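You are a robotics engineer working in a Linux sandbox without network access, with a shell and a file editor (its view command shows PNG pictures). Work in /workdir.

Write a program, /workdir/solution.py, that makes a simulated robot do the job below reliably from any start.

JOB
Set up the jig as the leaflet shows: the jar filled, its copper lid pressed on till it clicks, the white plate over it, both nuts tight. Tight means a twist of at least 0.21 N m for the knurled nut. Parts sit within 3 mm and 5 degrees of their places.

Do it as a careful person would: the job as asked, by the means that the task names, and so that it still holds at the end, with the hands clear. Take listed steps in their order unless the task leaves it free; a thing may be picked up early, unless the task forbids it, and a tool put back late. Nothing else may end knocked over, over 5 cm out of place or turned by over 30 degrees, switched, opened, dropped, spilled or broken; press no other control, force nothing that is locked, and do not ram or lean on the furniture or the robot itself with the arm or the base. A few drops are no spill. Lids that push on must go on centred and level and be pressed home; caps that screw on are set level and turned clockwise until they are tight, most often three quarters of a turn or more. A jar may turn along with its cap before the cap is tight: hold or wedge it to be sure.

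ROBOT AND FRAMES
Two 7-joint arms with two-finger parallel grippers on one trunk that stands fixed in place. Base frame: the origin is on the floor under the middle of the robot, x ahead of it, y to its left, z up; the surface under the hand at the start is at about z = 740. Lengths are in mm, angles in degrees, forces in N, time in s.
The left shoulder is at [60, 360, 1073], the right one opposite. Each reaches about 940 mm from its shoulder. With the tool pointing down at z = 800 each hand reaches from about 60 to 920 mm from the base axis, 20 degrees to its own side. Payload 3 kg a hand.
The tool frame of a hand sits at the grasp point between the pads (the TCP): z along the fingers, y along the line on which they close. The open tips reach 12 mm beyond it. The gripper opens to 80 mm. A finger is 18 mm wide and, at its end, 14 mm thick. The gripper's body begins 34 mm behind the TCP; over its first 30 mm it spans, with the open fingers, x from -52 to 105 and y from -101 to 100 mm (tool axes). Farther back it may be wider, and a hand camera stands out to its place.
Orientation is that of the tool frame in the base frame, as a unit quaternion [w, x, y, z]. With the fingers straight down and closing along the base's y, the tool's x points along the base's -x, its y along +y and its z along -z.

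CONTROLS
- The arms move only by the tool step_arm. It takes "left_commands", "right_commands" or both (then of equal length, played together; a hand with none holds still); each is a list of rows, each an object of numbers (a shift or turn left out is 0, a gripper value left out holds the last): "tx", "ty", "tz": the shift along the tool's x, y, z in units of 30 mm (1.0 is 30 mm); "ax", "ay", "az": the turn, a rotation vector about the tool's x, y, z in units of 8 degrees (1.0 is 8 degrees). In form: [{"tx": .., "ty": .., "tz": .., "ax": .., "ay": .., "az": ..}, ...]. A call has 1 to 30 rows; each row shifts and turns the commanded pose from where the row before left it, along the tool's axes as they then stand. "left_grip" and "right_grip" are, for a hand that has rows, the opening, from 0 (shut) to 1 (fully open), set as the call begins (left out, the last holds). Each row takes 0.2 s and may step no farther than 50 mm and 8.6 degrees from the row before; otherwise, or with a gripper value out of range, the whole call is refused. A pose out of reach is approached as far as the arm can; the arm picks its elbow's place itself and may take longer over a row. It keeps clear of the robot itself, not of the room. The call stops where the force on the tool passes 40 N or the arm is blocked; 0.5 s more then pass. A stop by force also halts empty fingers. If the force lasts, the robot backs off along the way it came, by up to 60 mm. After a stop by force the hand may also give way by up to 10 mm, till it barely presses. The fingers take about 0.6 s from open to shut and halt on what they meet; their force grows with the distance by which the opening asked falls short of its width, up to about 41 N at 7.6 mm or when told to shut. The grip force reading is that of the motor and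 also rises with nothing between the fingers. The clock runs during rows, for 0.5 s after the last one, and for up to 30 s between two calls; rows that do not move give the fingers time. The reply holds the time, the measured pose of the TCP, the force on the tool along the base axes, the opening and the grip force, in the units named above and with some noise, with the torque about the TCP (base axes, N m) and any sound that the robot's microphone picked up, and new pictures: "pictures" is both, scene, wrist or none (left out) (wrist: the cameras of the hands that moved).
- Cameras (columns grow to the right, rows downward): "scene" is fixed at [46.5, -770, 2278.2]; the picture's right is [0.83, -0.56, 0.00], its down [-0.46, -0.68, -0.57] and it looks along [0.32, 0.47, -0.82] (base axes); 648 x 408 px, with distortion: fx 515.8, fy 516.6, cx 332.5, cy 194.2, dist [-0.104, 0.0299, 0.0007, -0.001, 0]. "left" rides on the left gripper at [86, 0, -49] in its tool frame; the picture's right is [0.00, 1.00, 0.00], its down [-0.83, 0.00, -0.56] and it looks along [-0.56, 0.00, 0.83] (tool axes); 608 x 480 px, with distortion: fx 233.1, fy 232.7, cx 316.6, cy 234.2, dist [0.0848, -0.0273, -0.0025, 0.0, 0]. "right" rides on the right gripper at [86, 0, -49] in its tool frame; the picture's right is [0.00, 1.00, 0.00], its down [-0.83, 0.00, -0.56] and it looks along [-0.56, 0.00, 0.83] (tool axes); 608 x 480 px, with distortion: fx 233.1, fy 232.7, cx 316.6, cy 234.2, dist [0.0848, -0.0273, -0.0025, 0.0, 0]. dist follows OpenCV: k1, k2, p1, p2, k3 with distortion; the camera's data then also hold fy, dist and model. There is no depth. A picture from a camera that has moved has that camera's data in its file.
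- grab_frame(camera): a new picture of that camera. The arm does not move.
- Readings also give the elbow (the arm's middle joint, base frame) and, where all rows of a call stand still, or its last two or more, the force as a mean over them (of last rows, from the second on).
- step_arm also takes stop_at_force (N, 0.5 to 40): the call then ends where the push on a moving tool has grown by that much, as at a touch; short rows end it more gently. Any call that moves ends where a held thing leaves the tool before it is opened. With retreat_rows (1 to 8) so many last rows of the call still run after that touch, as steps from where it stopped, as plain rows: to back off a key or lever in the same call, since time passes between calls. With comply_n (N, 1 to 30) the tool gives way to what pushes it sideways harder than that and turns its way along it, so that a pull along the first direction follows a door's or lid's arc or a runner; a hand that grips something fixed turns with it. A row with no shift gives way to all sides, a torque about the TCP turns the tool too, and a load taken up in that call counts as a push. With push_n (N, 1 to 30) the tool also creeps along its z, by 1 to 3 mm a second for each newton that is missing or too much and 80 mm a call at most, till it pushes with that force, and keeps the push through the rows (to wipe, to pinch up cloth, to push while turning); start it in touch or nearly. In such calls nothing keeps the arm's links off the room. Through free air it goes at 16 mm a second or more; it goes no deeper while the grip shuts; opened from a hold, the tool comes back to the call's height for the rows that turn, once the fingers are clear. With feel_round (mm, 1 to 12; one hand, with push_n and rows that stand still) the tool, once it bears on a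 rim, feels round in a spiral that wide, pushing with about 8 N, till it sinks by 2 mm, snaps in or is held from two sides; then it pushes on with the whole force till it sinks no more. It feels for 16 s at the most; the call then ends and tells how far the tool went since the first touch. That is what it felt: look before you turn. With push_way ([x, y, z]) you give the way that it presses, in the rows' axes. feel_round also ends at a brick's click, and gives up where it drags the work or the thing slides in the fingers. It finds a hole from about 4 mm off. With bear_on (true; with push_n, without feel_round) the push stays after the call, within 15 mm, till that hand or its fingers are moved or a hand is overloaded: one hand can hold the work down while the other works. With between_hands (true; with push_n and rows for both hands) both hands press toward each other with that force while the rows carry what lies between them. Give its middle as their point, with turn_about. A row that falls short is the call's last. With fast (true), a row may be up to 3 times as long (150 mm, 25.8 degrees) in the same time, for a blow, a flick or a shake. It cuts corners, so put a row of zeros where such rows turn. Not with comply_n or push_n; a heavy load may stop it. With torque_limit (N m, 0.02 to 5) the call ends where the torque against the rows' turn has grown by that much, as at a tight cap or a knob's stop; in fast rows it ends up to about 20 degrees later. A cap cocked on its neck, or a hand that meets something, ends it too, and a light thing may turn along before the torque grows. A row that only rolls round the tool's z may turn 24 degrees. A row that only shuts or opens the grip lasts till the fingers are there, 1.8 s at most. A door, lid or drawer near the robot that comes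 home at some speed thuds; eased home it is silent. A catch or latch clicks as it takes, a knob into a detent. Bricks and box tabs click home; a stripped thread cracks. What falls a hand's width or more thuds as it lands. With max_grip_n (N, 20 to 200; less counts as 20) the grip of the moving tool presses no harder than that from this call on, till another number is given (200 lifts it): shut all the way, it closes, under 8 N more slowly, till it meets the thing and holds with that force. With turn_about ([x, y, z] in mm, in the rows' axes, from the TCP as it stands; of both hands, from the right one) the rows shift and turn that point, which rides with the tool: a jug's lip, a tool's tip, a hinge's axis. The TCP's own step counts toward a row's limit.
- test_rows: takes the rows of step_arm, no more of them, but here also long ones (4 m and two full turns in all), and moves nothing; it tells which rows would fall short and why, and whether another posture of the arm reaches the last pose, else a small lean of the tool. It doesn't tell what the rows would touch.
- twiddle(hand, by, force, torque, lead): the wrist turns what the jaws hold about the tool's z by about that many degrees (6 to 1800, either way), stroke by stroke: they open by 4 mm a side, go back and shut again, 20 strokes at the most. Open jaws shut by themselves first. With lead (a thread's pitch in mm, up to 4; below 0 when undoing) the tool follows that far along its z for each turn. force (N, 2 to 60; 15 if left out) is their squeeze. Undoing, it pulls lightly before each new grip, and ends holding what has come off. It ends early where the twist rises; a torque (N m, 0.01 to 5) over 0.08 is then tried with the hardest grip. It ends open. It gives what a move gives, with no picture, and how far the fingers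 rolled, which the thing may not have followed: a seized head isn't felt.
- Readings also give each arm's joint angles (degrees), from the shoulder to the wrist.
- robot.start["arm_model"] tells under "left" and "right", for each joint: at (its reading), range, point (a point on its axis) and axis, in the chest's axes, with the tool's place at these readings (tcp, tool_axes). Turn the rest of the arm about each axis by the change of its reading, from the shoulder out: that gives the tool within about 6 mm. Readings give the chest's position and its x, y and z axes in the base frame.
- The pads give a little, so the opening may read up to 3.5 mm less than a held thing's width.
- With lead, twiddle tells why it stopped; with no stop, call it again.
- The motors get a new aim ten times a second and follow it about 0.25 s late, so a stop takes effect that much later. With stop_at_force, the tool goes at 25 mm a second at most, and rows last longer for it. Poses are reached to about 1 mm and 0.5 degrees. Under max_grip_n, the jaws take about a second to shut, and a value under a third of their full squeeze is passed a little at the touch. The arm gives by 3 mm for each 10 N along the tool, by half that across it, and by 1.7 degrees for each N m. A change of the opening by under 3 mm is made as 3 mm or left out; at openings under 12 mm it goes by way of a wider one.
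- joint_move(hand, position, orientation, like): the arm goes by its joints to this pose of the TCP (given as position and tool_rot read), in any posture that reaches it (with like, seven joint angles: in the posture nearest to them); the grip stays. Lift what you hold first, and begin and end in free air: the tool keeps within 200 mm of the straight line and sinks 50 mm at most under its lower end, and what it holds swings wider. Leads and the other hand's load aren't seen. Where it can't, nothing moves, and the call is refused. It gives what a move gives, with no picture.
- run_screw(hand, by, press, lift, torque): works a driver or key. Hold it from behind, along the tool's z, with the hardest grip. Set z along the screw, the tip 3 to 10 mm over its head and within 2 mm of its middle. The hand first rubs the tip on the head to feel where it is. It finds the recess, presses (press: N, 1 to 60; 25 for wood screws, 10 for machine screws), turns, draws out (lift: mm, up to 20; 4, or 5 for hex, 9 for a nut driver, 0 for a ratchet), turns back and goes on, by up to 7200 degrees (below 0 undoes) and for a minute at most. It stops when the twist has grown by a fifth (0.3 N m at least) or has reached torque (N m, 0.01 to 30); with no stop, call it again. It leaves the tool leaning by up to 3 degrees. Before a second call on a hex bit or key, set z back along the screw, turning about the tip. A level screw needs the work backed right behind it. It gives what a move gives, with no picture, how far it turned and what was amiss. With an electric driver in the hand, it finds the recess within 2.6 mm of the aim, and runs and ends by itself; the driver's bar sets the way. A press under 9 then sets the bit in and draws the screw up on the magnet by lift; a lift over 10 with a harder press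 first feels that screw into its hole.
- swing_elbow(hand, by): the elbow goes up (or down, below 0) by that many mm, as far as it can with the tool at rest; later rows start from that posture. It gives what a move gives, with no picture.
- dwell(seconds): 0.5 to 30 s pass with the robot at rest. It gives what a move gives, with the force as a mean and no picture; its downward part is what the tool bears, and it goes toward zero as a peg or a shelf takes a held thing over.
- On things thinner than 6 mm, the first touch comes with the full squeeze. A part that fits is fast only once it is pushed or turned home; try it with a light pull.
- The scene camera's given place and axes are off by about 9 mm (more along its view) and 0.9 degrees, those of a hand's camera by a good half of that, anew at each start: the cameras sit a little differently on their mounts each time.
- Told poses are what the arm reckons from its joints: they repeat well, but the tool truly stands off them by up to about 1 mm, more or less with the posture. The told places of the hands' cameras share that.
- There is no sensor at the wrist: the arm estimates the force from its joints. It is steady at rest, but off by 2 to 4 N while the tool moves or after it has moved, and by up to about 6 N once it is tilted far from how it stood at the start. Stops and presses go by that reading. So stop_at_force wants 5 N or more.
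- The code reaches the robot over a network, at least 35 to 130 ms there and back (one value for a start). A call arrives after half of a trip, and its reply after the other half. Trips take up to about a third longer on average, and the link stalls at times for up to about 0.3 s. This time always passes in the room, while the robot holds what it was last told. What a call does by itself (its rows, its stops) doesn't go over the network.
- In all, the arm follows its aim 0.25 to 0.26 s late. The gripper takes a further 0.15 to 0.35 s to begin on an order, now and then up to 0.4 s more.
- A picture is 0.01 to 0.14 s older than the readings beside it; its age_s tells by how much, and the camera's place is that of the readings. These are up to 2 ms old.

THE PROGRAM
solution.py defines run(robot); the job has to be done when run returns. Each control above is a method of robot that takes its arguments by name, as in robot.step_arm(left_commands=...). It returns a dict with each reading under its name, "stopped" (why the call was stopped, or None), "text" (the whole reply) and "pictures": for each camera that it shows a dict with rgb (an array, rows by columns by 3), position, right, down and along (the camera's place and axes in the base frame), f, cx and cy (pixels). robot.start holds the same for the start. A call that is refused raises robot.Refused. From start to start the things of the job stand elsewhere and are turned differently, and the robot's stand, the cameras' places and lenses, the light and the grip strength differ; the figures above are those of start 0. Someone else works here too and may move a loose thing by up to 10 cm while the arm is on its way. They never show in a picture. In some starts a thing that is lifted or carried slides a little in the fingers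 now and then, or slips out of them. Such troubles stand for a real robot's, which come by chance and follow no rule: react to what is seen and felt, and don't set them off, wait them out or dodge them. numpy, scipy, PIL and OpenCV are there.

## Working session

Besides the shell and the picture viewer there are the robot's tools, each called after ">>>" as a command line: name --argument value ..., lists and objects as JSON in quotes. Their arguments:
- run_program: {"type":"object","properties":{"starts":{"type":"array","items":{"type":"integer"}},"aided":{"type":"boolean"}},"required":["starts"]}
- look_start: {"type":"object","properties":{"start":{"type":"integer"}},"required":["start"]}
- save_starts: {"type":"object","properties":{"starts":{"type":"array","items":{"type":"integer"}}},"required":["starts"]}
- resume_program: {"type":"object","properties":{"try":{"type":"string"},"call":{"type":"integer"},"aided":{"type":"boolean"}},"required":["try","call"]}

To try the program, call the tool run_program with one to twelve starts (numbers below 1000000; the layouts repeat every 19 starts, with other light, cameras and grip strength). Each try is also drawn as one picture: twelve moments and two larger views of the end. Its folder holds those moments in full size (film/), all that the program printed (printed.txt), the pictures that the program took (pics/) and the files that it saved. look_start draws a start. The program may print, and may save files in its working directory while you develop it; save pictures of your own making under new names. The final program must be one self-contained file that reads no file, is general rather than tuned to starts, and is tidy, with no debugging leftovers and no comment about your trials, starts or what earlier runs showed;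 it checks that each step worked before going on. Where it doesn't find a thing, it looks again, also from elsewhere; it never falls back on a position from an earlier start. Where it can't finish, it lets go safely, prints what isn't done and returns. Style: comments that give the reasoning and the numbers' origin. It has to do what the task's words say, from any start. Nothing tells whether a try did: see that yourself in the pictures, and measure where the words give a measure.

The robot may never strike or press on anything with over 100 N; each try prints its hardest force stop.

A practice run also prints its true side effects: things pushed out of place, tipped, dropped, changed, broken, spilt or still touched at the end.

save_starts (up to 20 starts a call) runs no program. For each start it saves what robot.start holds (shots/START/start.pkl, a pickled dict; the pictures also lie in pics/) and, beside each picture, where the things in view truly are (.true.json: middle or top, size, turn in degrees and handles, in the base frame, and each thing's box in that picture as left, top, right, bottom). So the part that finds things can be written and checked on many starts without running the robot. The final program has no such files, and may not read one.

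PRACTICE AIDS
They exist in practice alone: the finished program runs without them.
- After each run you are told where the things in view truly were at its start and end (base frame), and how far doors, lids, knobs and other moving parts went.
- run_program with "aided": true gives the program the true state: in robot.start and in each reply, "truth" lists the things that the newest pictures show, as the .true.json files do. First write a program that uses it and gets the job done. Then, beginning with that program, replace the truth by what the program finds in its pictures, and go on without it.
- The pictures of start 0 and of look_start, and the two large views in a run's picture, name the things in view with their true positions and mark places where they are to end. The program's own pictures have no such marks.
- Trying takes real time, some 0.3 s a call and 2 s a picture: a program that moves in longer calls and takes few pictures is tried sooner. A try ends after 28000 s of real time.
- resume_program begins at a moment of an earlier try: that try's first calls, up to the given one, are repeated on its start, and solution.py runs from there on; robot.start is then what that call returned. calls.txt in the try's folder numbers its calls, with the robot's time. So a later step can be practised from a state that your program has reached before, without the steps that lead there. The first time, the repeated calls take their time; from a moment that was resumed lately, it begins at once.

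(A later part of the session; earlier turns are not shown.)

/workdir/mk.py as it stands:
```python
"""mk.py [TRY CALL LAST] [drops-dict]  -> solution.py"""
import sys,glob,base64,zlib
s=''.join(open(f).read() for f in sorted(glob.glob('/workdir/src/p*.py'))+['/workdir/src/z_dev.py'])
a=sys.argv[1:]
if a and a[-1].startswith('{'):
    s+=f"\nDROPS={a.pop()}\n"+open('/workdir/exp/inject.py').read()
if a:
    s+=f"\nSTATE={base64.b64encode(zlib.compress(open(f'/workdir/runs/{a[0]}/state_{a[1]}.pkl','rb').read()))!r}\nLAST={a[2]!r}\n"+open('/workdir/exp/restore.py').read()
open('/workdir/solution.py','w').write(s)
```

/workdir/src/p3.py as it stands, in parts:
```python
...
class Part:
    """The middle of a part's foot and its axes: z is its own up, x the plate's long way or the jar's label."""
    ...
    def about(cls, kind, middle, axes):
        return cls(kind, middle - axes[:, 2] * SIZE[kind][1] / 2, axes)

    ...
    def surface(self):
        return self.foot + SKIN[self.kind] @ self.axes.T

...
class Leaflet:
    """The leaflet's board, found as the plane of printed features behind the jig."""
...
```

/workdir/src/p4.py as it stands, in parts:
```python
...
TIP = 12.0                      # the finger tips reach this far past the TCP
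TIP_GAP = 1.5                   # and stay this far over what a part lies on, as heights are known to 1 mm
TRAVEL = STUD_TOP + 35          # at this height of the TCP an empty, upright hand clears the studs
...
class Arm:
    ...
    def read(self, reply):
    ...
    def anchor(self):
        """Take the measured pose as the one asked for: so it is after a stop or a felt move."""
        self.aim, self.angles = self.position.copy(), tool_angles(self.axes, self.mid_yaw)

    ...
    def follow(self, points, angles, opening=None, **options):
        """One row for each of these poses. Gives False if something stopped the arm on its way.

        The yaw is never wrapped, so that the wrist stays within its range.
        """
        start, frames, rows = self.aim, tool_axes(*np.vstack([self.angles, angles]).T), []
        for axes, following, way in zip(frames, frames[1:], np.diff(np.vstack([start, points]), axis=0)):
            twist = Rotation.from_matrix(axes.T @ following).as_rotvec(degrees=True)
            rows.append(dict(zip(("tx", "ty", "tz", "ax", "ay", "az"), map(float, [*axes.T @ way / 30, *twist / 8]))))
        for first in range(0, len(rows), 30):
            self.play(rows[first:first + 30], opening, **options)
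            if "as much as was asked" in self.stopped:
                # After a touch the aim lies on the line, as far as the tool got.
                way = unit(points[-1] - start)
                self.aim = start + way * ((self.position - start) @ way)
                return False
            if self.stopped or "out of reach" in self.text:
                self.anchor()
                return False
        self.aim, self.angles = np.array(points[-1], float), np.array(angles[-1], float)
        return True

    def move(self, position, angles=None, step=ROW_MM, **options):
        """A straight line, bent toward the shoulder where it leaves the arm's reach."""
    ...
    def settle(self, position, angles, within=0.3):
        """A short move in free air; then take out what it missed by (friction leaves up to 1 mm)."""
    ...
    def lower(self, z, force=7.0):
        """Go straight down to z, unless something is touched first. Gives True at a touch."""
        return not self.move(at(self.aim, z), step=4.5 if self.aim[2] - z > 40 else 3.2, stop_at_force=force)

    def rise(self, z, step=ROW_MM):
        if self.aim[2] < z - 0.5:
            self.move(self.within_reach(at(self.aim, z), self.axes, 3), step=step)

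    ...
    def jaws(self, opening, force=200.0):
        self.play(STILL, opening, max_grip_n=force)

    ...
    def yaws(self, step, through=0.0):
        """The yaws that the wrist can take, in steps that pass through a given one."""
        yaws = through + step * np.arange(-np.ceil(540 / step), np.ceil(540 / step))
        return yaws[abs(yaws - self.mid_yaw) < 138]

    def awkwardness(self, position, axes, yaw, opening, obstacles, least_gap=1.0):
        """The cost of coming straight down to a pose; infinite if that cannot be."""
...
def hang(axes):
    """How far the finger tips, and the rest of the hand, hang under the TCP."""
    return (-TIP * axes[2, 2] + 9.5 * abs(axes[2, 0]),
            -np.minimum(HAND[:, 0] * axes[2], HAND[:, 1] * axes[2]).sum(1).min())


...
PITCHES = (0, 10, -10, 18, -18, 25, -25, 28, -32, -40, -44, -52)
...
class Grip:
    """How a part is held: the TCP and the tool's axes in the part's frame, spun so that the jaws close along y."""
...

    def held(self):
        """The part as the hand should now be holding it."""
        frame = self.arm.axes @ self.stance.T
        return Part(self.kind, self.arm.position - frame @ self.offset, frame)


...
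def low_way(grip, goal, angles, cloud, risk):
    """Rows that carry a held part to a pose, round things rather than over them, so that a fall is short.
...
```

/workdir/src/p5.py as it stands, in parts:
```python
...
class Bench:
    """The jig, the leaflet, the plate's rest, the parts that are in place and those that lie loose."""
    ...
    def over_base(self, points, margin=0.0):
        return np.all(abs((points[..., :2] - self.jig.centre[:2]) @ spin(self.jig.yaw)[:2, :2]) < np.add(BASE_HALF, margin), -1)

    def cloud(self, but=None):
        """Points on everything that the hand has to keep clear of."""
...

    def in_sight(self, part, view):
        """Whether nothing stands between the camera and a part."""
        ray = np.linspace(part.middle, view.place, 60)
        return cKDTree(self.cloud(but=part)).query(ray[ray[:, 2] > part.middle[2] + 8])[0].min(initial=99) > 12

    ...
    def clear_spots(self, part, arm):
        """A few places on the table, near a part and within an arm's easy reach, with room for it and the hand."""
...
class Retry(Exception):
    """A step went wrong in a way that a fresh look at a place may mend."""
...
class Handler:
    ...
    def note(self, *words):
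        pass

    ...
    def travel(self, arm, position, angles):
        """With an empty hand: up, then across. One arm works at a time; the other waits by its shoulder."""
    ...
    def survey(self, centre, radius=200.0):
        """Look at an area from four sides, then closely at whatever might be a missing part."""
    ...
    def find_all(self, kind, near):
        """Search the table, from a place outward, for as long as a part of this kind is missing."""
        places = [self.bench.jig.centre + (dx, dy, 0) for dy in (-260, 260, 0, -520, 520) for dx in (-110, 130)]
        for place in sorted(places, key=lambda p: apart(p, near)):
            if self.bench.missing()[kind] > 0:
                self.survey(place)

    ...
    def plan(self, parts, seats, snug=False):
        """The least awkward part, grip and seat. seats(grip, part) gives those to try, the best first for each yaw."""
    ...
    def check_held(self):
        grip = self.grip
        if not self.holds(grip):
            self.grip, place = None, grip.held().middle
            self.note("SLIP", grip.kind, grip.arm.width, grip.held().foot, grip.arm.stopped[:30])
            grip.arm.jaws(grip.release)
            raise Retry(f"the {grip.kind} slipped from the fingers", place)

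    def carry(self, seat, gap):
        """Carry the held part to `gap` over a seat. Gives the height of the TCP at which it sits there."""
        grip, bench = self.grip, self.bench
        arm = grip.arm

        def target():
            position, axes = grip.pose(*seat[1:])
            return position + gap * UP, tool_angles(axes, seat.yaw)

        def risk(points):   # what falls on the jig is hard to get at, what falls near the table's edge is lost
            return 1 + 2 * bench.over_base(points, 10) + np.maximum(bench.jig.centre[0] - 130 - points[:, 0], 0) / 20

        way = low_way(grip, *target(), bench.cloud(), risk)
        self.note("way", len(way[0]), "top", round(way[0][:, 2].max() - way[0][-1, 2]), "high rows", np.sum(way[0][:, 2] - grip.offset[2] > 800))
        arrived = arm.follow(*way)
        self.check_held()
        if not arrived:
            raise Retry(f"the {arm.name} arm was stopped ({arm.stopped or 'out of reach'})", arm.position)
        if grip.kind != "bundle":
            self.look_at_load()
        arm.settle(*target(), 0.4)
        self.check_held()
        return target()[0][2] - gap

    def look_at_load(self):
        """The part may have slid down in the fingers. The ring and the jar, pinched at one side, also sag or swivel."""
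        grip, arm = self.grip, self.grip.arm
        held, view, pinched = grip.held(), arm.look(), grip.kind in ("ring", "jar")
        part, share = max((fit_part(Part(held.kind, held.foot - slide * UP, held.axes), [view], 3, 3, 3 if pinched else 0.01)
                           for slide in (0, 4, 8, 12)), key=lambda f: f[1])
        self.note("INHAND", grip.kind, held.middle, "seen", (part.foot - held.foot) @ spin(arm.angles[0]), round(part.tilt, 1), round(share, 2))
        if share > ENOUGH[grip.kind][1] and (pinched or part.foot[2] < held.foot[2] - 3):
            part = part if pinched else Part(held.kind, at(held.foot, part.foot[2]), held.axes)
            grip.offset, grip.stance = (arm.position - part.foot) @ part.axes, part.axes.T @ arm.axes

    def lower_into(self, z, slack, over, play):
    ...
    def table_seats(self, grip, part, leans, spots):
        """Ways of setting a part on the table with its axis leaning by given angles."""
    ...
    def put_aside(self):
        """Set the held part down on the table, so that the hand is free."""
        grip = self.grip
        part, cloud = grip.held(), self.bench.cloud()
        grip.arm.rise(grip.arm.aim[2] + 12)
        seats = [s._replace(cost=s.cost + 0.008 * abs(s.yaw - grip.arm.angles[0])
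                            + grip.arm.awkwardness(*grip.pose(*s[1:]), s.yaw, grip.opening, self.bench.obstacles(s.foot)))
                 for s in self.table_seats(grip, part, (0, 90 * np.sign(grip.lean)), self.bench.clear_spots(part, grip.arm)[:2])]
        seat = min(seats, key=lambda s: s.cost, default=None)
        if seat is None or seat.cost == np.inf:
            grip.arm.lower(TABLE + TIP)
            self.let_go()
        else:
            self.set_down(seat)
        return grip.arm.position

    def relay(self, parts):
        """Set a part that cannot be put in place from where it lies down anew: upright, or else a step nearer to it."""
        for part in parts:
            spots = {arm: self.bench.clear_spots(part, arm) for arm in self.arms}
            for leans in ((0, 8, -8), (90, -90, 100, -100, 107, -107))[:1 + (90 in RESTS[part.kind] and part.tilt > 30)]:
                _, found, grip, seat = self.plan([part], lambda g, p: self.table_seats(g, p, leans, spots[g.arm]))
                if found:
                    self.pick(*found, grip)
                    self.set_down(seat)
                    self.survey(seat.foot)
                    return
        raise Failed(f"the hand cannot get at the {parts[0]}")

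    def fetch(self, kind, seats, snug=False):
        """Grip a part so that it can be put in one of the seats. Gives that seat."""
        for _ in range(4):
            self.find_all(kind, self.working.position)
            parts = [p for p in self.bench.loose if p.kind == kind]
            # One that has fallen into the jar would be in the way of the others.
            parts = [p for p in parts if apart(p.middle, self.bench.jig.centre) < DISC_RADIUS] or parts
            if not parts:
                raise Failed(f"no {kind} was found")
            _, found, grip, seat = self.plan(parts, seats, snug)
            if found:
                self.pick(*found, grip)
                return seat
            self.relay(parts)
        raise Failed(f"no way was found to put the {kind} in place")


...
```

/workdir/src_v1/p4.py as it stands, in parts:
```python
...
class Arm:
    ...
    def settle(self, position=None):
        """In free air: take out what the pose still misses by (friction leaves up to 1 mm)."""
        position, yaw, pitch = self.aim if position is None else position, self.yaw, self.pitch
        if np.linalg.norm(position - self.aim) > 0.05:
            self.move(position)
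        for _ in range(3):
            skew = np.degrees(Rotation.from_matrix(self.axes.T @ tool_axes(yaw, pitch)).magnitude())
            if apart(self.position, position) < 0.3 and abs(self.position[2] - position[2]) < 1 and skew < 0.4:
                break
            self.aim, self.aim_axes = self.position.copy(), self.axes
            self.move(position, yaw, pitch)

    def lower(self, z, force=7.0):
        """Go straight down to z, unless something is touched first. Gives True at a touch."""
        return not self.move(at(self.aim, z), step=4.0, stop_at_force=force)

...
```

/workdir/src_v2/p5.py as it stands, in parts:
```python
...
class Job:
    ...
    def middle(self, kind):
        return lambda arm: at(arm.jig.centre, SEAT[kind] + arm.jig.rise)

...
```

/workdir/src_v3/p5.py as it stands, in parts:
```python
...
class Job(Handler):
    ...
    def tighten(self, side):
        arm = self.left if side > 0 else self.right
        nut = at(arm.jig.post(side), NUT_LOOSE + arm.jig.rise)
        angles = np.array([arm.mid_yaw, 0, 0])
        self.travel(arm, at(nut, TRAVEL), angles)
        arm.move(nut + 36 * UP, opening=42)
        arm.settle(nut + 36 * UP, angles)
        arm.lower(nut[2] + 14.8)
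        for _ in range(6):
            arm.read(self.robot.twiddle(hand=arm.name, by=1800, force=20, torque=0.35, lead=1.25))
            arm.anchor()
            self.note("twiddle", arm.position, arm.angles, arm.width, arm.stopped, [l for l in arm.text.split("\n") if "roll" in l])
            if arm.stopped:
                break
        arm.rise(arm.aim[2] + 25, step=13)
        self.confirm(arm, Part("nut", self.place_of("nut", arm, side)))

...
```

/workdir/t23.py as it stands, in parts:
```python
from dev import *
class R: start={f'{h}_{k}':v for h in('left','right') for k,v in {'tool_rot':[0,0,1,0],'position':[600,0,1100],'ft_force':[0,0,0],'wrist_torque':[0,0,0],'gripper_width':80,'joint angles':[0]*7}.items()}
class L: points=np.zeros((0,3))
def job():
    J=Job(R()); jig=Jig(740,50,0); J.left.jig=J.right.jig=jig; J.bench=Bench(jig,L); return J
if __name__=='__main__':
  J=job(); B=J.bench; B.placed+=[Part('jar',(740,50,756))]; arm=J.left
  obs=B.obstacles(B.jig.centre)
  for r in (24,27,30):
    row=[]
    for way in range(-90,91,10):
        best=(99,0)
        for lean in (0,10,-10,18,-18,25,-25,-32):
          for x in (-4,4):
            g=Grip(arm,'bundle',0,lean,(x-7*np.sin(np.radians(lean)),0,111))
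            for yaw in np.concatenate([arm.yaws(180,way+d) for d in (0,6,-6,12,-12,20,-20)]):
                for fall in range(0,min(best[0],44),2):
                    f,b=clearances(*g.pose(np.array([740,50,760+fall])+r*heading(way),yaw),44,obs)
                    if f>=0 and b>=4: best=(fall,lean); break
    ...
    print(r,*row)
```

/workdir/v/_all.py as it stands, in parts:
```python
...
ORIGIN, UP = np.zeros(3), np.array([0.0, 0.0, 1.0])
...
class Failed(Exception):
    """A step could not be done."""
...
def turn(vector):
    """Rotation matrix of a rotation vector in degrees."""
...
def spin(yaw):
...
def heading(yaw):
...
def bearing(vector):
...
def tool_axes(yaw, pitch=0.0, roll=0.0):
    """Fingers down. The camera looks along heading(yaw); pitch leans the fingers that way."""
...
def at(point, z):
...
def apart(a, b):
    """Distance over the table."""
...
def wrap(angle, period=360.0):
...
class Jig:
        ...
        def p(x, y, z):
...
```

```bash
cd /workdir && rm -rf src_v5 && cp -r src src_v5 && python - <<'E'
import re
p4=open('src/p4.py').read()
old='''            if self.stopped or "out of reach" in self.text:
                self.anchor()
                return False
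'''
new='''            # A row on the way may fall a little short, as where the wrist bends back to its stop, and the later ones make it up.
            if self.stopped or ("out of reach" in self.text and np.linalg.norm(self.position - points[first:first + 30][-1]) > 2):
                self.anchor()
                return False
'''
assert old in p4
p4=p4.replace(old,new)
old='''    def held(self):
        """The part as the hand should now be holding it."""
'''
new='''    def holding(self, part):
        """Take note of how the part really sits in the hand."""
        self.offset, self.stance = (self.arm.position - part.foot) @ part.axes, part.axes.T @ self.arm.axes

    def held(self):
        """The part as the hand should now be holding it."""
'''
assert old in p4
p4=p4.replace(old,new)
open('src/p4.py','w').write(p4)

p5=open('src/p5.py').read()
old=p5[p5.index("        def risk(points):   # what falls"):p5.index("        if grip.kind != \"bundle\":\n            self.look_at_load()")]
new='''        for _ in range(3):
            way = low_way(grip, *target(), bench.cloud(), bench.risk)
            self.note("way", len(way[0]), "top", round(way[0][:, 2].max() - way[0][-1, 2]), "high rows", np.sum(way[0][:, 2] - grip.offset[2] > 800))
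            arrived = arm.follow(*way)
            self.check_held()
            if arrived or arm.stopped:
                break
        if not arrived:
            raise Retry(f"the {arm.name} arm was stopped ({arm.stopped or 'out of reach'})", arm.position)
'''
p5=p5.replace(old,new)
old='''    def in_sight(self, part, view):
'''
new='''    def risk(self, points):
        """The weight of a fall there: what falls on the jig is hard to get at, what falls near the table's edge is lost."""
        return 1 + 2 * self.over_base(points, 10) + np.maximum(self.jig.centre[0] - 130 - points[:, 0], 0) / 20

    def in_sight(self, part, view):
'''
p5=p5.replace(old,new)
old='''            part = part if pinched else Part(held.kind, at(held.foot, part.foot[2]), held.axes)
            grip.offset, grip.stance = (arm.position - part.foot) @ part.axes, part.axes.T @ arm.axes
'''
new='''            grip.holding(part if pinched else Part(held.kind, at(held.foot, part.foot[2]), held.axes))
'''
assert old in p5
p5=p5.replace(old,new)
p5=p5.replace("        part, cloud = grip.held(), self.bench.cloud()\n","        part = grip.held()\n")
old='''        raise Failed(f"the hand cannot get at the {parts[0]}")
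'''
new='''        if not any(self.pull_clear(part) for part in parts):
            raise Failed(f"the hand cannot get at the {parts[0]}")

    def pinches(self, part, arm):
        """Every pose in which the fingers fit round a part, never mind how it then sits in them. Gives cost, TCP, angles, opening."""
        skin, obstacles = part.surface(), self.bench.obstacles(part.middle, but=part)
        for yaw, pitch in itertools.product(arm.yaws(15, bearing(part.axis)), PITCHES):
            axes = tool_axes(yaw, pitch)
            width, length = np.ptp(skin @ axes[:, 1]), np.ptp(skin @ heading(yaw))
            skew = abs(wrap(yaw - bearing(part.axis), 90)) * (part.tilt > 20)       # the jaws would twist it by this much
            z = max(skin[:, 2].min() + hang(axes)[0] + TIP_GAP, part.middle[2])
            for along, up in itertools.product((0, 0.2, -0.2, 0.35, -0.35), (0, 4)) if width < 74 else ():
                tcp = at(part.middle + along * length * heading(yaw), z + up)
                cost = arm.awkwardness(tcp, axes, yaw, width + 6, obstacles) + 0.05 * abs(pitch) + 0.3 * skew + 15 * abs(along) + up / 2
                if cost < np.inf and tcp[2] - hang(axes)[0] < skin[:, 2].max() - 5:
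                    yield cost, tcp, np.array([yaw, pitch, 0.0]), width + 6

    def pull_clear(self, part):
        """The last resort for a part that lies against something, or far out: pinch it anyhow, and lay it in the open as it is."""
        bench, options = self.bench, []
        under = at(part.middle, part.surface()[:, 2].min())
        for arm in self.arms:
            pinches = sorted(self.pinches(part, arm), key=lambda p: p[0])[:20]
            for (cost, tcp, angles, opening), (dear, spot) in itertools.product(pinches, bench.clear_spots(part, arm)):
                goal = tcp + spot - under
                cost += dear + arm.awkwardness(goal, tool_axes(*angles), angles[0], opening, bench.obstacles(spot, but=part))
                if cost < np.inf and apart(spot, under) > 30:
                    options.append((cost, arm, tcp, angles, opening, goal))
        if not options:
            return False
        cost, arm, tcp, angles, opening, goal = min(options, key=lambda o: o[0])
        self.note("pull clear", part, round(cost, 1), arm.name, tcp, angles, opening, goal)
        self.travel(arm, at(tcp, TRAVEL + 20), angles)
        arm.move(tcp + 60 * UP, opening=opening)
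        arm.settle(tcp + 60 * UP, angles)
        arm.lower(tcp[2])
        arm.jaws(0, 20)
        bench.loose.remove(part)
        grip = Grip(arm, part.kind, *angles[:2], ORIGIN)
        grip.holding(part)
        if arm.width > 5 and arm.follow(*low_way(grip, goal + 12 * UP, angles, bench.cloud(), bench.risk)):
            arm.lower(goal[2] - 3)
        arm.jaws(opening)
        arm.rise(arm.aim[2] + 25, step=13)
        self.survey(grip.held().middle)
        return True
'''
assert old in p5
p5=p5.replace(old,new)
open('src/p5.py','w').write(p5)
E
cat > t29.py <<'E'
from t23 import *
import pickle
def load(run,n):
    S=pickle.load(open(f'/workdir/runs/{run}/state_{n}.pkl','rb')); J=job()
    for a,(mount,jig,offs,plain,aim,angles) in zip(J.arms,S['arms']):
        a.jig=Jig.__new__(Jig); vars(a.jig).update(jig)
    lf=Leaflet.__new__(Leaflet); lf.points=S['leaflet'].astype(float)
    b=J.bench=Bench(J.right.jig,lf); b.rest=S['rest'] and Part(*S['rest']); b.loose=[Part(*p) for p in S['loose']]; b.placed=[Part(*p) for p in S['placed']]
    J.offsets=S['offsets']; J.working=getattr(J,S['working']); return J
if __name__=='__main__':
    print(sorted(glob.glob('runs/040_start15/state*')))
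E
python t29.py; grep -n "606\|FAILED\|Stopped" runs/040_start15/log.txt | cut -c1-250 | tail -8
```

```text
['runs/040_start15/state_122.pkl', 'runs/040_start15/state_226.pkl', 'runs/040_start15/state_38.pkl', 'runs/040_start15/state_61.pkl', 'runs/040_start15/state_95.pkl']
57:      TRUE [(593, -76, 752, 0), (606, -171, 750, 90)]
59:      TRUE [(593, -76, 752, 0), (606, -171, 750, 90)]
60:204 stray spacer at (606, -171) z749.7 t90 spot 0.64 colour 0.89 share 0.64 | 0:0.97 90:1.53 91:1.42
61:      TRUE [(593, -76, 752, 0), (606, -171, 750, 90)]
62:204 survey [ 742.9 -117.1  838.9] ['plate at (580, -274) z759 t0', 'nut at (737, -209) z749 t0', 'nut at (788, -325) z749 t0', 'washer at (683, -316) z744 t0', 'washer at (663, -267) z744 t0', 'spacer at (593, -76) z753 t0', 'spacer at (606, -171)
63:      TRUE [(593, -76, 752, 0), (606, -171, 750, 90)]
74:      TRUE [(740, -45, 890, 0), (606, -171, 750, 90)]
76:226 PRINT Stopped: the hand cannot get at the spacer at (606, -171). Not done: the left spacer, the plate, the right washer, the left washer, the right nut, the left nut.
```

```bash
cd /workdir && cat > t30.py <<'E'
from t29 import *
J=load('040_start15',226); B=J.bench
p=[q for q in B.loose if q.kind=='spacer'][0]; print(p,p.axis,B.rest.foot,B.rest.yaw)
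def tr(J,p):
  for arm in J.arms:
    t=time.time(); P=sorted(J.pinches(p,arm),key=lambda p:p[0]); print(arm.name,len(P),round(time.time()-t,1),[(round(c,1),t.round(),a,round(o)) for c,t,a,o in P[:2]])
tr(J,p)
# far lying bundle, all headings
J=load('040_start15',38); B=J.bench; B.loose=[]
print(B.leaflet.points.min(0),B.leaflet.points.max(0))
for xy in ((942,295),(900,-350)):
 for yaw in range(0,180,30):
    p=Part.about('bundle',np.array([*xy,762.]),spin(yaw)@turn([0,90,0])); B.loose=[p]
    spots={arm:B.clear_spots(p,arm) for arm in J.arms}
    r=[J.plan([p],lambda g,q:J.table_seats(g,q,leans,spots[g.arm]))[0] for leans in ((0,8,-8),(90,-90,100,-100,107,-107))]
    P=sorted([q for a in J.arms for q in J.pinches(p,a)],key=lambda p:p[0])
    print(xy,yaw,np.round(r,1),len(P),[(round(c,1),t.round(),a,round(o)) for c,t,a,o in P[:1]])
E
python t30.py
```

```text
spacer at (606, -171) [0.21 0.98 0.  ] [ 579.67 -273.79  754.04] 99.1259988724324
left 99 4.2 [(np.float64(9.6), array([ 611., -171.,  754.]), array([2.99, 0.  , 0.  ]), 35), (np.float64(10.1), array([ 611., -171.,  755.]), array([ 2.99, 10.  ,  0.  ]), 35)]
right 150 7.1 [(np.float64(9.6), array([ 611., -171.,  754.]), array([2.99, 0.  , 0.  ]), 35), (np.float64(10.1), array([ 611., -171.,  755.]), array([ 2.99, 10.  ,  0.  ]), 35)]
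[910.59 -91.47 740.  ] [1122.37  325.21 1022.81]
(942, 295) 0 [inf inf] 88 [(np.float64(7.0), array([920., 295., 762.]), array([-180.,  -32.,    0.]), 50)]
(942, 295) 30 [inf inf] 29 [(np.float64(9.3), array([909., 276., 762.]), array([-150.,  -32.,    0.]), 50)]
(942, 295) 60 [inf inf] 0 []
(942, 295) 90 [inf inf] 0 []
(942, 295) 120 [inf inf] 0 []
(942, 295) 150 [13.9 13.7] 37 [(np.float64(8.5), array([909., 314., 762.]), array([-30.,  25.,   0.]), 50)]
(900, -350) 0 [ inf 28.5] 223 [(np.float64(1.6), array([ 900., -350.,  762.]), array([ 0., 25.,  0.]), 50)]
(900, -350) 30 [inf inf] 115 [(np.float64(2.0), array([ 900., -350.,  762.]), array([30., 25.,  0.]), 50)]
(900, -350) 60 [inf inf] 24 [(np.float64(8.3), array([ 900., -350.,  762.]), array([45., 28.,  0.]), 77)]
(900, -350) 90 [inf inf] 0 []
(900, -350) 120 [11.8 12.7] 78 [(np.float64(7.3), array([ 900., -350.,  762.]), array([135., -32.,   0.]), 77)]
(900, -350) 150 [11.6 12.1] 203 [(np.float64(2.2), array([ 900., -350.,  762.]), array([150., -32.,   0.]), 50)]
```

```bash
cd /workdir && python - <<'E'
p5=open('src/p5.py').read()
old=p5[p5.index("    def pinches(self"):p5.index("    def pull_clear(")]
new='''    def pinches(self, part, arm):
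        """Poses in which the fingers fit round a part, however it then sits in them: cost, TCP, angles, opening."""
        skin, obstacles = part.surface(), self.bench.obstacles(part.middle, but=part)
        leans = [(pitch, 0) for pitch in PITCHES] + list(itertools.product((0, 18, -25), (20, -20)))
        for yaw, (pitch, roll) in itertools.product(arm.yaws(15, bearing(part.axis)), leans):
            axes = tool_axes(yaw, pitch, roll)
            opening, length = np.ptp(skin @ axes[:, 1]) + 6, np.ptp(skin @ heading(yaw))
            twist = abs(wrap(yaw - bearing(part.axis), 90)) * (part.tilt > 20)      # as the jaws square it up
            reach = hang(axes)[0] + (opening / 2 + 14.5) * abs(axes[2, 1])
            rise = max(skin[:, 2].min() + reach + TIP_GAP - part.middle[2], 0)
            for along, up in itertools.product((0, 0.2, -0.2, 0.35, -0.35), (rise, rise + 4)):
                if opening <= 80 and up < TIP - 2:
                    tcp = part.middle + along * length * heading(yaw) + up * tool_axes(yaw, 0, roll)[:, 2] * -1
                    cost = arm.awkwardness(tcp, axes, yaw, opening, obstacles) + 0.05 * abs(pitch) + 0.2 * (twist + abs(roll) + up)
                    if cost < np.inf:
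                        yield cost + 15 * abs(along), tcp, np.array([yaw, pitch, roll], float), opening

'''
p5=p5.replace(old,new).replace("+ up * tool_axes(yaw, 0, roll)[:, 2] * -1","- up * tool_axes(yaw, 0, roll)[:, 2]")
open('src/p5.py','w').write(p5)
E
python t30.py
```

```text
spacer at (606, -171) [0.21 0.98 0.  ] [ 579.67 -273.79  754.04] 99.1259988724324
left 73 2.8 [(np.float64(8.9), array([ 611., -171.,  754.]), array([2.99, 0.  , 0.  ]), 35), (np.float64(9.6), array([ 615., -170.,  754.]), array([2.99, 0.  , 0.  ]), 35)]
right 101 4.2 [(np.float64(8.8), array([ 611., -171.,  754.]), array([2.99, 0.  , 0.  ]), 35), (np.float64(9.5), array([ 615., -170.,  754.]), array([2.99, 0.  , 0.  ]), 35)]
[910.59 -91.47 740.  ] [1122.37  325.21 1022.81]
(942, 295) 0 [inf inf] 97 [(np.float64(7.0), array([920., 295., 762.]), array([-180.,  -32.,    0.]), 50)]
(942, 295) 30 [inf inf] 37 [(np.float64(9.3), array([909., 276., 762.]), array([-150.,  -32.,    0.]), 50)]
(942, 295) 60 [inf inf] 1 [(np.float64(16.7), array([920., 263., 770.]), array([-120.,  -25.,   20.]), 65)]
(942, 295) 90 [inf inf] 0 []
(942, 295) 120 [inf inf] 1 [(np.float64(13.5), array([920., 327., 770.]), array([-60.,  18.,  20.]), 61)]
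(942, 295) 150 [13.9 13.7] 41 [(np.float64(8.5), array([909., 314., 762.]), array([-30.,  25.,   0.]), 50)]
(900, -350) 0 [ inf 28.5] 253 [(np.float64(1.6), array([ 900., -350.,  762.]), array([ 0., 25.,  0.]), 50)]
(900, -350) 30 [inf inf] 136 [(np.float64(2.0), array([ 900., -350.,  762.]), array([30., 25.,  0.]), 50)]
(900, -350) 60 [inf inf] 47 [(np.float64(6.6), array([ 898., -349.,  770.]), array([ 60.,  18., -20.]), 61)]
(900, -350) 90 [inf inf] 39 [(np.float64(5.5), array([ 898., -350.,  766.]), array([ 90.,   0., -20.]), 50)]
(900, -350) 120 [11.8 12.7] 125 [(np.float64(5.8), array([ 900., -350.,  762.]), array([135., -32.,   0.]), 77)]
(900, -350) 150 [11.6 12.1] 241 [(np.float64(2.2), array([ 900., -350.,  762.]), array([150., -32.,   0.]), 50)]
```

```bash
cd /workdir && sed -i 's/^        for _ in range(4):\n            self.find_all/X/' src/p5.py && python - <<'E'
p5=open('/workdir/src/p5.py').read()
old="        for _ in range(4):\n            self.find_all("
assert old in p5
open('/workdir/src/p5.py','w').write(p5.replace(old,"        for _ in range(6):\n            self.find_all("))
E
python mk.py 040_start15 226 "the left spacer" && python -c "import solution" && tail -5 runs/040_start15/calls.txt | cut -c1-150
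```

```text
224 387.2 s grab_frame
225 388.3 s step_arm
226 388.4 s grab_frame
227 393.3 s step_arm
228 396.7 s step_arm
```

>>> resume_program --try "040_start15" --call 226 --aided true

```text
start 15: the program ran to its end; ended at 499 s after 59 calls; force stops 0; side effects: none; picture: runs/041_start15/film.png
truly, at the start (base frame, mm): nest ring middle [877.0, -189.0, 749.0], turned -113.0 degrees; sample jar middle [797.0, 286.0, 811.0], turned -71.0 degrees; white hold-down plate middle [581.0, -274.0, 759.0], turned -81.0 degrees; sample bundle middle [596.0, 394.0, 795.0], turned -94.0 degrees; sample bundle middle [704.0, 418.0, 795.0], turned -88.0 degrees; sample bundle middle [827.0, 448.0, 795.0], turned -79.0 degrees; black spacer middle [593.0, -76.0, 752.0], turned -69.0 degrees; thick washer middle [664.0, -267.0, 744.0], turned -69.0 degrees; black spacer middle [659.0, -88.0, 752.0], turned -107.0 degrees; thick washer middle [684.0, -316.0, 744.0], turned -117.0 degrees; copper sample lid middle [646.0, 270.0, 747.0], turned -83.0 degrees; knurled nut middle [737.0, -208.0, 748.0], turned -118.0 degrees; knurled nut middle [788.0, -325.0, 748.0], turned -80.0 degrees; plate rest middle [581.0, -274.0, 747.0], turned -81.0 degrees
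truly, at the end (base frame, mm): nest ring middle [740.0, 49.0, 761.0], turned -120.0 degrees; sample jar middle [739.0, 47.0, 827.0], turned -90.0 degrees; white hold-down plate middle [580.0, -274.0, 759.0], turned -80.0 degrees; sample bundle middle [596.0, 394.0, 795.0], turned -94.0 degrees; sample bundle middle [704.0, 418.0, 795.0], turned -88.0 degrees; sample bundle middle [827.0, 448.0, 795.0], turned -79.0 degrees; black spacer middle [740.0, -45.0, 890.0], turned -69.0 degrees; thick washer middle [664.0, -267.0, 744.0], turned -69.0 degrees; black spacer middle [740.0, 145.0, 890.0], turned 30.0 degrees; thick washer middle [684.0, -316.0, 744.0], turned -117.0 degrees; copper sample lid middle [739.0, 47.0, 894.0], turned -83.0 degrees; knurled nut middle [737.0, -208.0, 748.0], turned -118.0 degrees; knurled nut middle [788.0, -325.0, 748.0], turned -80.0 degrees; plate rest middle [581.0, -274.0, 747.0], turned -81.0 degrees
```

```bash
cd /workdir && cut -c1-200 runs/041_start15/log.txt | grep -v TRUE | head -50; python mk.py '{"skip":("tight","washer","nut"),"ring":[(.15,.8)],"jar":[(.1,.75)],"lid":[(.1,.6)],"plate":[(.05,.5)],"bundle":[(.1,.6),None,None,(.3,.8)]}'; python -c "import solution"
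```

```text
0 == the left spacer
0 pull clear spacer at (606, -171) 13.1 right [ 611.3 -170.7  753.5] [3. 0. 0.] 35.285793716451906 [ 714.5 -469.5  753.5]
36 stray spacer at (706, -470) z749.7 t90 spot 0.83 colour 0.99 share 0.96 | 0:1.17 90:1.95 90:1.84
36 survey [ 709.3 -469.9  772.2] ['plate at (580, -274) z759 t0', 'nut at (737, -209) z749 t0', 'nut at (788, -325) z749 t0', 'washer at (683, -316) z744 t0', 'washer at (663, -267) z744 t0', 'spacer 
36 plan spacer at (706, -470) tilt 90 cost 11.0 right yaw 94 lean 50 [-6.8  0.  14. ] [739.4 145.2 889.5] -15 [0. 0. 1.]
39 look 0 [ 705.4 -469.6  750. ] 1.0 1.0
43 look 1 [ 705.8 -469.6  749.7] 0.99 0.95
45 look 2 [ 706.  -469.4  749.4] 0.88 0.7
47 grip 19.0 [ 705.9 -467.7  756.6] [-1.6 -0.7  0.2]
47 way 71 top 0 high rows 19
51 INHAND spacer [739.6 145.3 961.9] seen [ 1.7 -0.2  0.3] 0.2 1.0 true off [-0.5 -0.4 -0.9] tilt 0
52 touch [733.4 147.3 903.1] -0.7 [ 0.9 -1.3  0.8]
53 released 25.1
57 confirm spacer [ 0.5 -0.1  0.4] 0.0 0.76 2
```

>>> run_program --starts '[3,5,12,14]' --aided true

```text
start 3: the program ran to its end; ended at 750 s after 489 calls; force stops 4, the hardest at 56 N; side effects: none; picture: runs/042_start3/film.png
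truly, at the start (base frame, mm): nest ring middle [834.0, -143.0, 749.0], turned -84.0 degrees; sample jar middle [791.0, 254.0, 811.0], turned -91.0 degrees; white hold-down plate middle [618.0, -278.0, 759.0], turned -84.0 degrees; sample bundle middle [631.0, 451.0, 795.0], turned -116.0 degrees; sample bundle middle [716.0, 381.0, 795.0], turned -76.0 degrees; sample bundle middle [811.0, 361.0, 795.0], turned -78.0 degrees; black spacer middle [617.0, -85.0, 752.0], turned -61.0 degrees; thick washer middle [729.0, -200.0, 744.0], turned -94.0 degrees; black spacer middle [569.0, -84.0, 752.0], turned -72.0 degrees; thick washer middle [732.0, -369.0, 744.0], turned -75.0 degrees; copper sample lid middle [608.0, 241.0, 747.0], turned -106.0 degrees; knurled nut middle [770.0, -252.0, 748.0], turned -73.0 degrees; knurled nut middle [786.0, -341.0, 748.0], turned -123.0 degrees; plate rest middle [618.0, -278.0, 747.0], turned -84.0 degrees
truly, at the end (base frame, mm): nest ring middle [740.0, 50.0, 761.0], turned -90.0 degrees; sample jar middle [635.0, 141.0, 825.0], turned -79.0 degrees; white hold-down plate middle [618.0, -278.0, 759.0], turned -84.0 degrees; sample bundle middle [631.0, 451.0, 795.0], turned -116.0 degrees; sample bundle middle [716.0, 381.0, 795.0], turned -76.0 degrees; sample bundle middle [811.0, 361.0, 795.0], turned -78.0 degrees; black spacer middle [619.0, -86.0, 752.0], turned -68.0 degrees; thick washer middle [729.0, -200.0, 744.0], turned -94.0 degrees; black spacer middle [569.0, -84.0, 752.0], turned -72.0 degrees; thick washer middle [732.0, -369.0, 744.0], turned -75.0 degrees; copper sample lid middle [608.0, 240.0, 747.0], turned -106.0 degrees; knurled nut middle [770.0, -252.0, 748.0], turned -73.0 degrees; knurled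 nut middle [786.0, -341.0, 748.0], turned -123.0 degrees; plate rest middle [618.0, -278.0, 747.0], turned -84.0 degrees
54 the ring: the ring slipped from the fingers; looking again
164 the jar: the jar slipped from the fingers; looking again
488 Stopped: no jar was found. Not done: the jar, bundle 1, bundle 2, bundle 3, the lid, truing up the jar, the right spacer, the left spacer, the plate.

start 5: the program ran to its end; ended at 733 s after 480 calls; force stops 5, the hardest at 44 N; side effects: none; picture: runs/042_start5/film.png
truly, at the start (base frame, mm): nest ring middle [809.0, -205.0, 749.0], turned -88.0 degrees; sample jar middle [794.0, 259.0, 811.0], turned -68.0 degrees; white hold-down plate middle [615.0, -253.0, 759.0], turned -89.0 degrees; sample bundle middle [594.0, 379.0, 795.0], turned -130.0 degrees; sample bundle middle [679.0, 434.0, 795.0], turned -70.0 degrees; sample bundle middle [840.0, 394.0, 795.0], turned -59.0 degrees; black spacer middle [614.0, -95.0, 752.0], turned -91.0 degrees; thick washer middle [703.0, -244.0, 744.0], turned -75.0 degrees; black spacer middle [683.0, -158.0, 752.0], turned -78.0 degrees; thick washer middle [696.0, -334.0, 744.0], turned -95.0 degrees; copper sample lid middle [621.0, 214.0, 747.0], turned -75.0 degrees; knurled nut middle [749.0, -349.0, 748.0], turned -104.0 degrees; knurled nut middle [933.0, -261.0, 748.0], turned -113.0 degrees; plate rest middle [615.0, -253.0, 747.0], turned -89.0 degrees
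truly, at the end (base frame, mm): nest ring middle [741.0, 50.0, 761.0], turned -87.0 degrees; sample jar middle [871.0, 112.0, 817.0], turned -77.0 degrees; white hold-down plate middle [615.0, -253.0, 759.0], turned -89.0 degrees; sample bundle middle [594.0, 379.0, 795.0], turned -130.0 degrees; sample bundle middle [679.0, 434.0, 795.0], turned -70.0 degrees; sample bundle middle [840.0, 394.0, 795.0], turned -59.0 degrees; black spacer middle [614.0, -95.0, 752.0], turned -91.0 degrees; thick washer middle [703.0, -244.0, 744.0], turned -75.0 degrees; black spacer middle [683.0, -158.0, 752.0], turned -78.0 degrees; thick washer middle [696.0, -334.0, 744.0], turned -95.0 degrees; copper sample lid middle [621.0, 214.0, 747.0], turned -75.0 degrees; knurled nut middle [749.0, -349.0, 748.0], turned -104.0 degrees; knurled nut middle [933.0, -261.0, 748.0], turned -113.0 degrees; plate rest middle [615.0, -253.0, 747.0], turned -89.0 degrees
54 the ring: the ring slipped from the fingers; looking again
163 the jar: the jar slipped from the fingers; looking again
479 Stopped: no jar was found. Not done: the jar, bundle 1, bundle 2, bundle 3, the lid, truing up the jar, the right spacer, the left spacer, the plate.

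start 12: the program ran to its end; ended at 641 s after 431 calls; force stops 0; side effects: none; picture: runs/042_start12/film.png
truly, at the start (base frame, mm): nest ring middle [912.0, -180.0, 749.0], turned -105.0 degrees; sample jar middle [805.0, 259.0, 811.0], turned -65.0 degrees; white hold-down plate middle [587.0, -247.0, 759.0], turned -92.0 degrees; sample bundle middle [575.0, 439.0, 795.0], turned -97.0 degrees; sample bundle middle [663.0, 422.0, 795.0], turned -110.0 degrees; sample bundle middle [847.0, 383.0, 795.0], turned -57.0 degrees; black spacer middle [737.0, -178.0, 752.0], turned -88.0 degrees; thick washer middle [684.0, -244.0, 744.0], turned -99.0 degrees; black spacer middle [743.0, -126.0, 752.0], turned -100.0 degrees; thick washer middle [678.0, -358.0, 744.0], turned -105.0 degrees; copper sample lid middle [624.0, 213.0, 747.0], turned -87.0 degrees; knurled nut middle [748.0, -229.0, 748.0], turned -122.0 degrees; knurled nut middle [762.0, -307.0, 748.0], turned -112.0 degrees; plate rest middle [587.0, -247.0, 747.0], turned -92.0 degrees
truly, at the end (base frame, mm): nest ring middle [741.0, 50.0, 761.0], turned -118.0 degrees; sample jar middle [842.0, 99.0, 827.0], turned -76.0 degrees; white hold-down plate middle [587.0, -247.0, 759.0], turned -92.0 degrees; sample bundle middle [575.0, 439.0, 795.0], turned -97.0 degrees; sample bundle middle [663.0, 422.0, 795.0], turned -110.0 degrees; sample bundle middle [847.0, 383.0, 795.0], turned -57.0 degrees; black spacer middle [737.0, -178.0, 752.0], turned -88.0 degrees; thick washer middle [684.0, -244.0, 744.0], turned -99.0 degrees; black spacer middle [743.0, -126.0, 752.0], turned -100.0 degrees; thick washer middle [678.0, -358.0, 744.0], turned -105.0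 degrees; copper sample lid middle [624.0, 213.0, 747.0], turned -87.0 degrees; knurled nut middle [748.0, -229.0, 748.0], turned -122.0 degrees; knurled nut middle [762.0, -307.0, 748.0], turned -112.0 degrees
51 the ring: the ring slipped from the fingers; looking again
82 the ring: the ring at (622, -21) is not where it was; looking again
145 the jar: the jar slipped from the fingers; looking again
430 Stopped: no jar was found. Not done: the jar, bundle 1, bundle 2, bundle 3, the lid, truing up the jar, the right spacer, the left spacer, the plate.

start 14: the program ran to its end; ended at 728 s after 490 calls; force stops 0; side effects: none; picture: runs/042_start14/film.png
truly, at the start (base frame, mm): nest ring middle [889.0, -194.0, 749.0], turned -72.0 degrees; sample jar middle [834.0, 281.0, 811.0], turned -95.0 degrees; white hold-down plate middle [579.0, -177.0, 759.0], turned -96.0 degrees; sample bundle middle [641.0, 408.0, 795.0], turned -92.0 degrees; sample bundle middle [715.0, 426.0, 795.0], turned -93.0 degrees; sample bundle middle [810.0, 440.0, 795.0], turned -43.0 degrees; black spacer middle [704.0, -141.0, 752.0], turned -106.0 degrees; thick washer middle [714.0, -255.0, 744.0], turned -100.0 degrees; black spacer middle [649.0, -141.0, 752.0], turned -100.0 degrees; thick washer middle [646.0, -353.0, 744.0], turned -73.0 degrees; copper sample lid middle [680.0, 298.0, 747.0], turned -79.0 degrees; knurled nut middle [733.0, -196.0, 748.0], turned -114.0 degrees; knurled nut middle [861.0, -332.0, 748.0], turned -103.0 degrees; plate rest middle [579.0, -177.0, 747.0], turned -96.0 degrees
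truly, at the end (base frame, mm): nest ring middle [741.0, 50.0, 761.0], turned -59.0 degrees; sample jar middle [791.0, 84.0, 841.0], turned -86.0 degrees; white hold-down plate middle [579.0, -177.0, 759.0], turned -96.0 degrees; sample bundle middle [641.0, 408.0, 795.0], turned -92.0 degrees; sample bundle middle [715.0, 426.0, 795.0], turned -93.0 degrees; sample bundle middle [810.0, 440.0, 795.0], turned -43.0 degrees; black spacer middle [703.0, -140.0, 752.0], turned -107.0 degrees; thick washer middle [714.0, -255.0, 744.0], turned -100.0 degrees; black spacer middle [649.0, -141.0, 752.0], turned -100.0 degrees; thick washer middle [646.0, -353.0, 744.0], turned -73.0 degrees; copper sample lid middle [680.0, 298.0, 747.0], turned -79.0 degrees; knurled nut middle [733.0, -196.0, 748.0], turned -114.0 degrees; knurled nut middle [861.0, -332.0, 748.0], turned -103.0 degrees
50 the ring: the ring slipped from the fingers; looking again
160 the jar: the jar slipped from the fingers; looking again
489 Stopped: no jar was found. Not done: the jar, bundle 1, bundle 2, bundle 3, the lid, truing up the jar, the right spacer, the left spacer, the plate.
```

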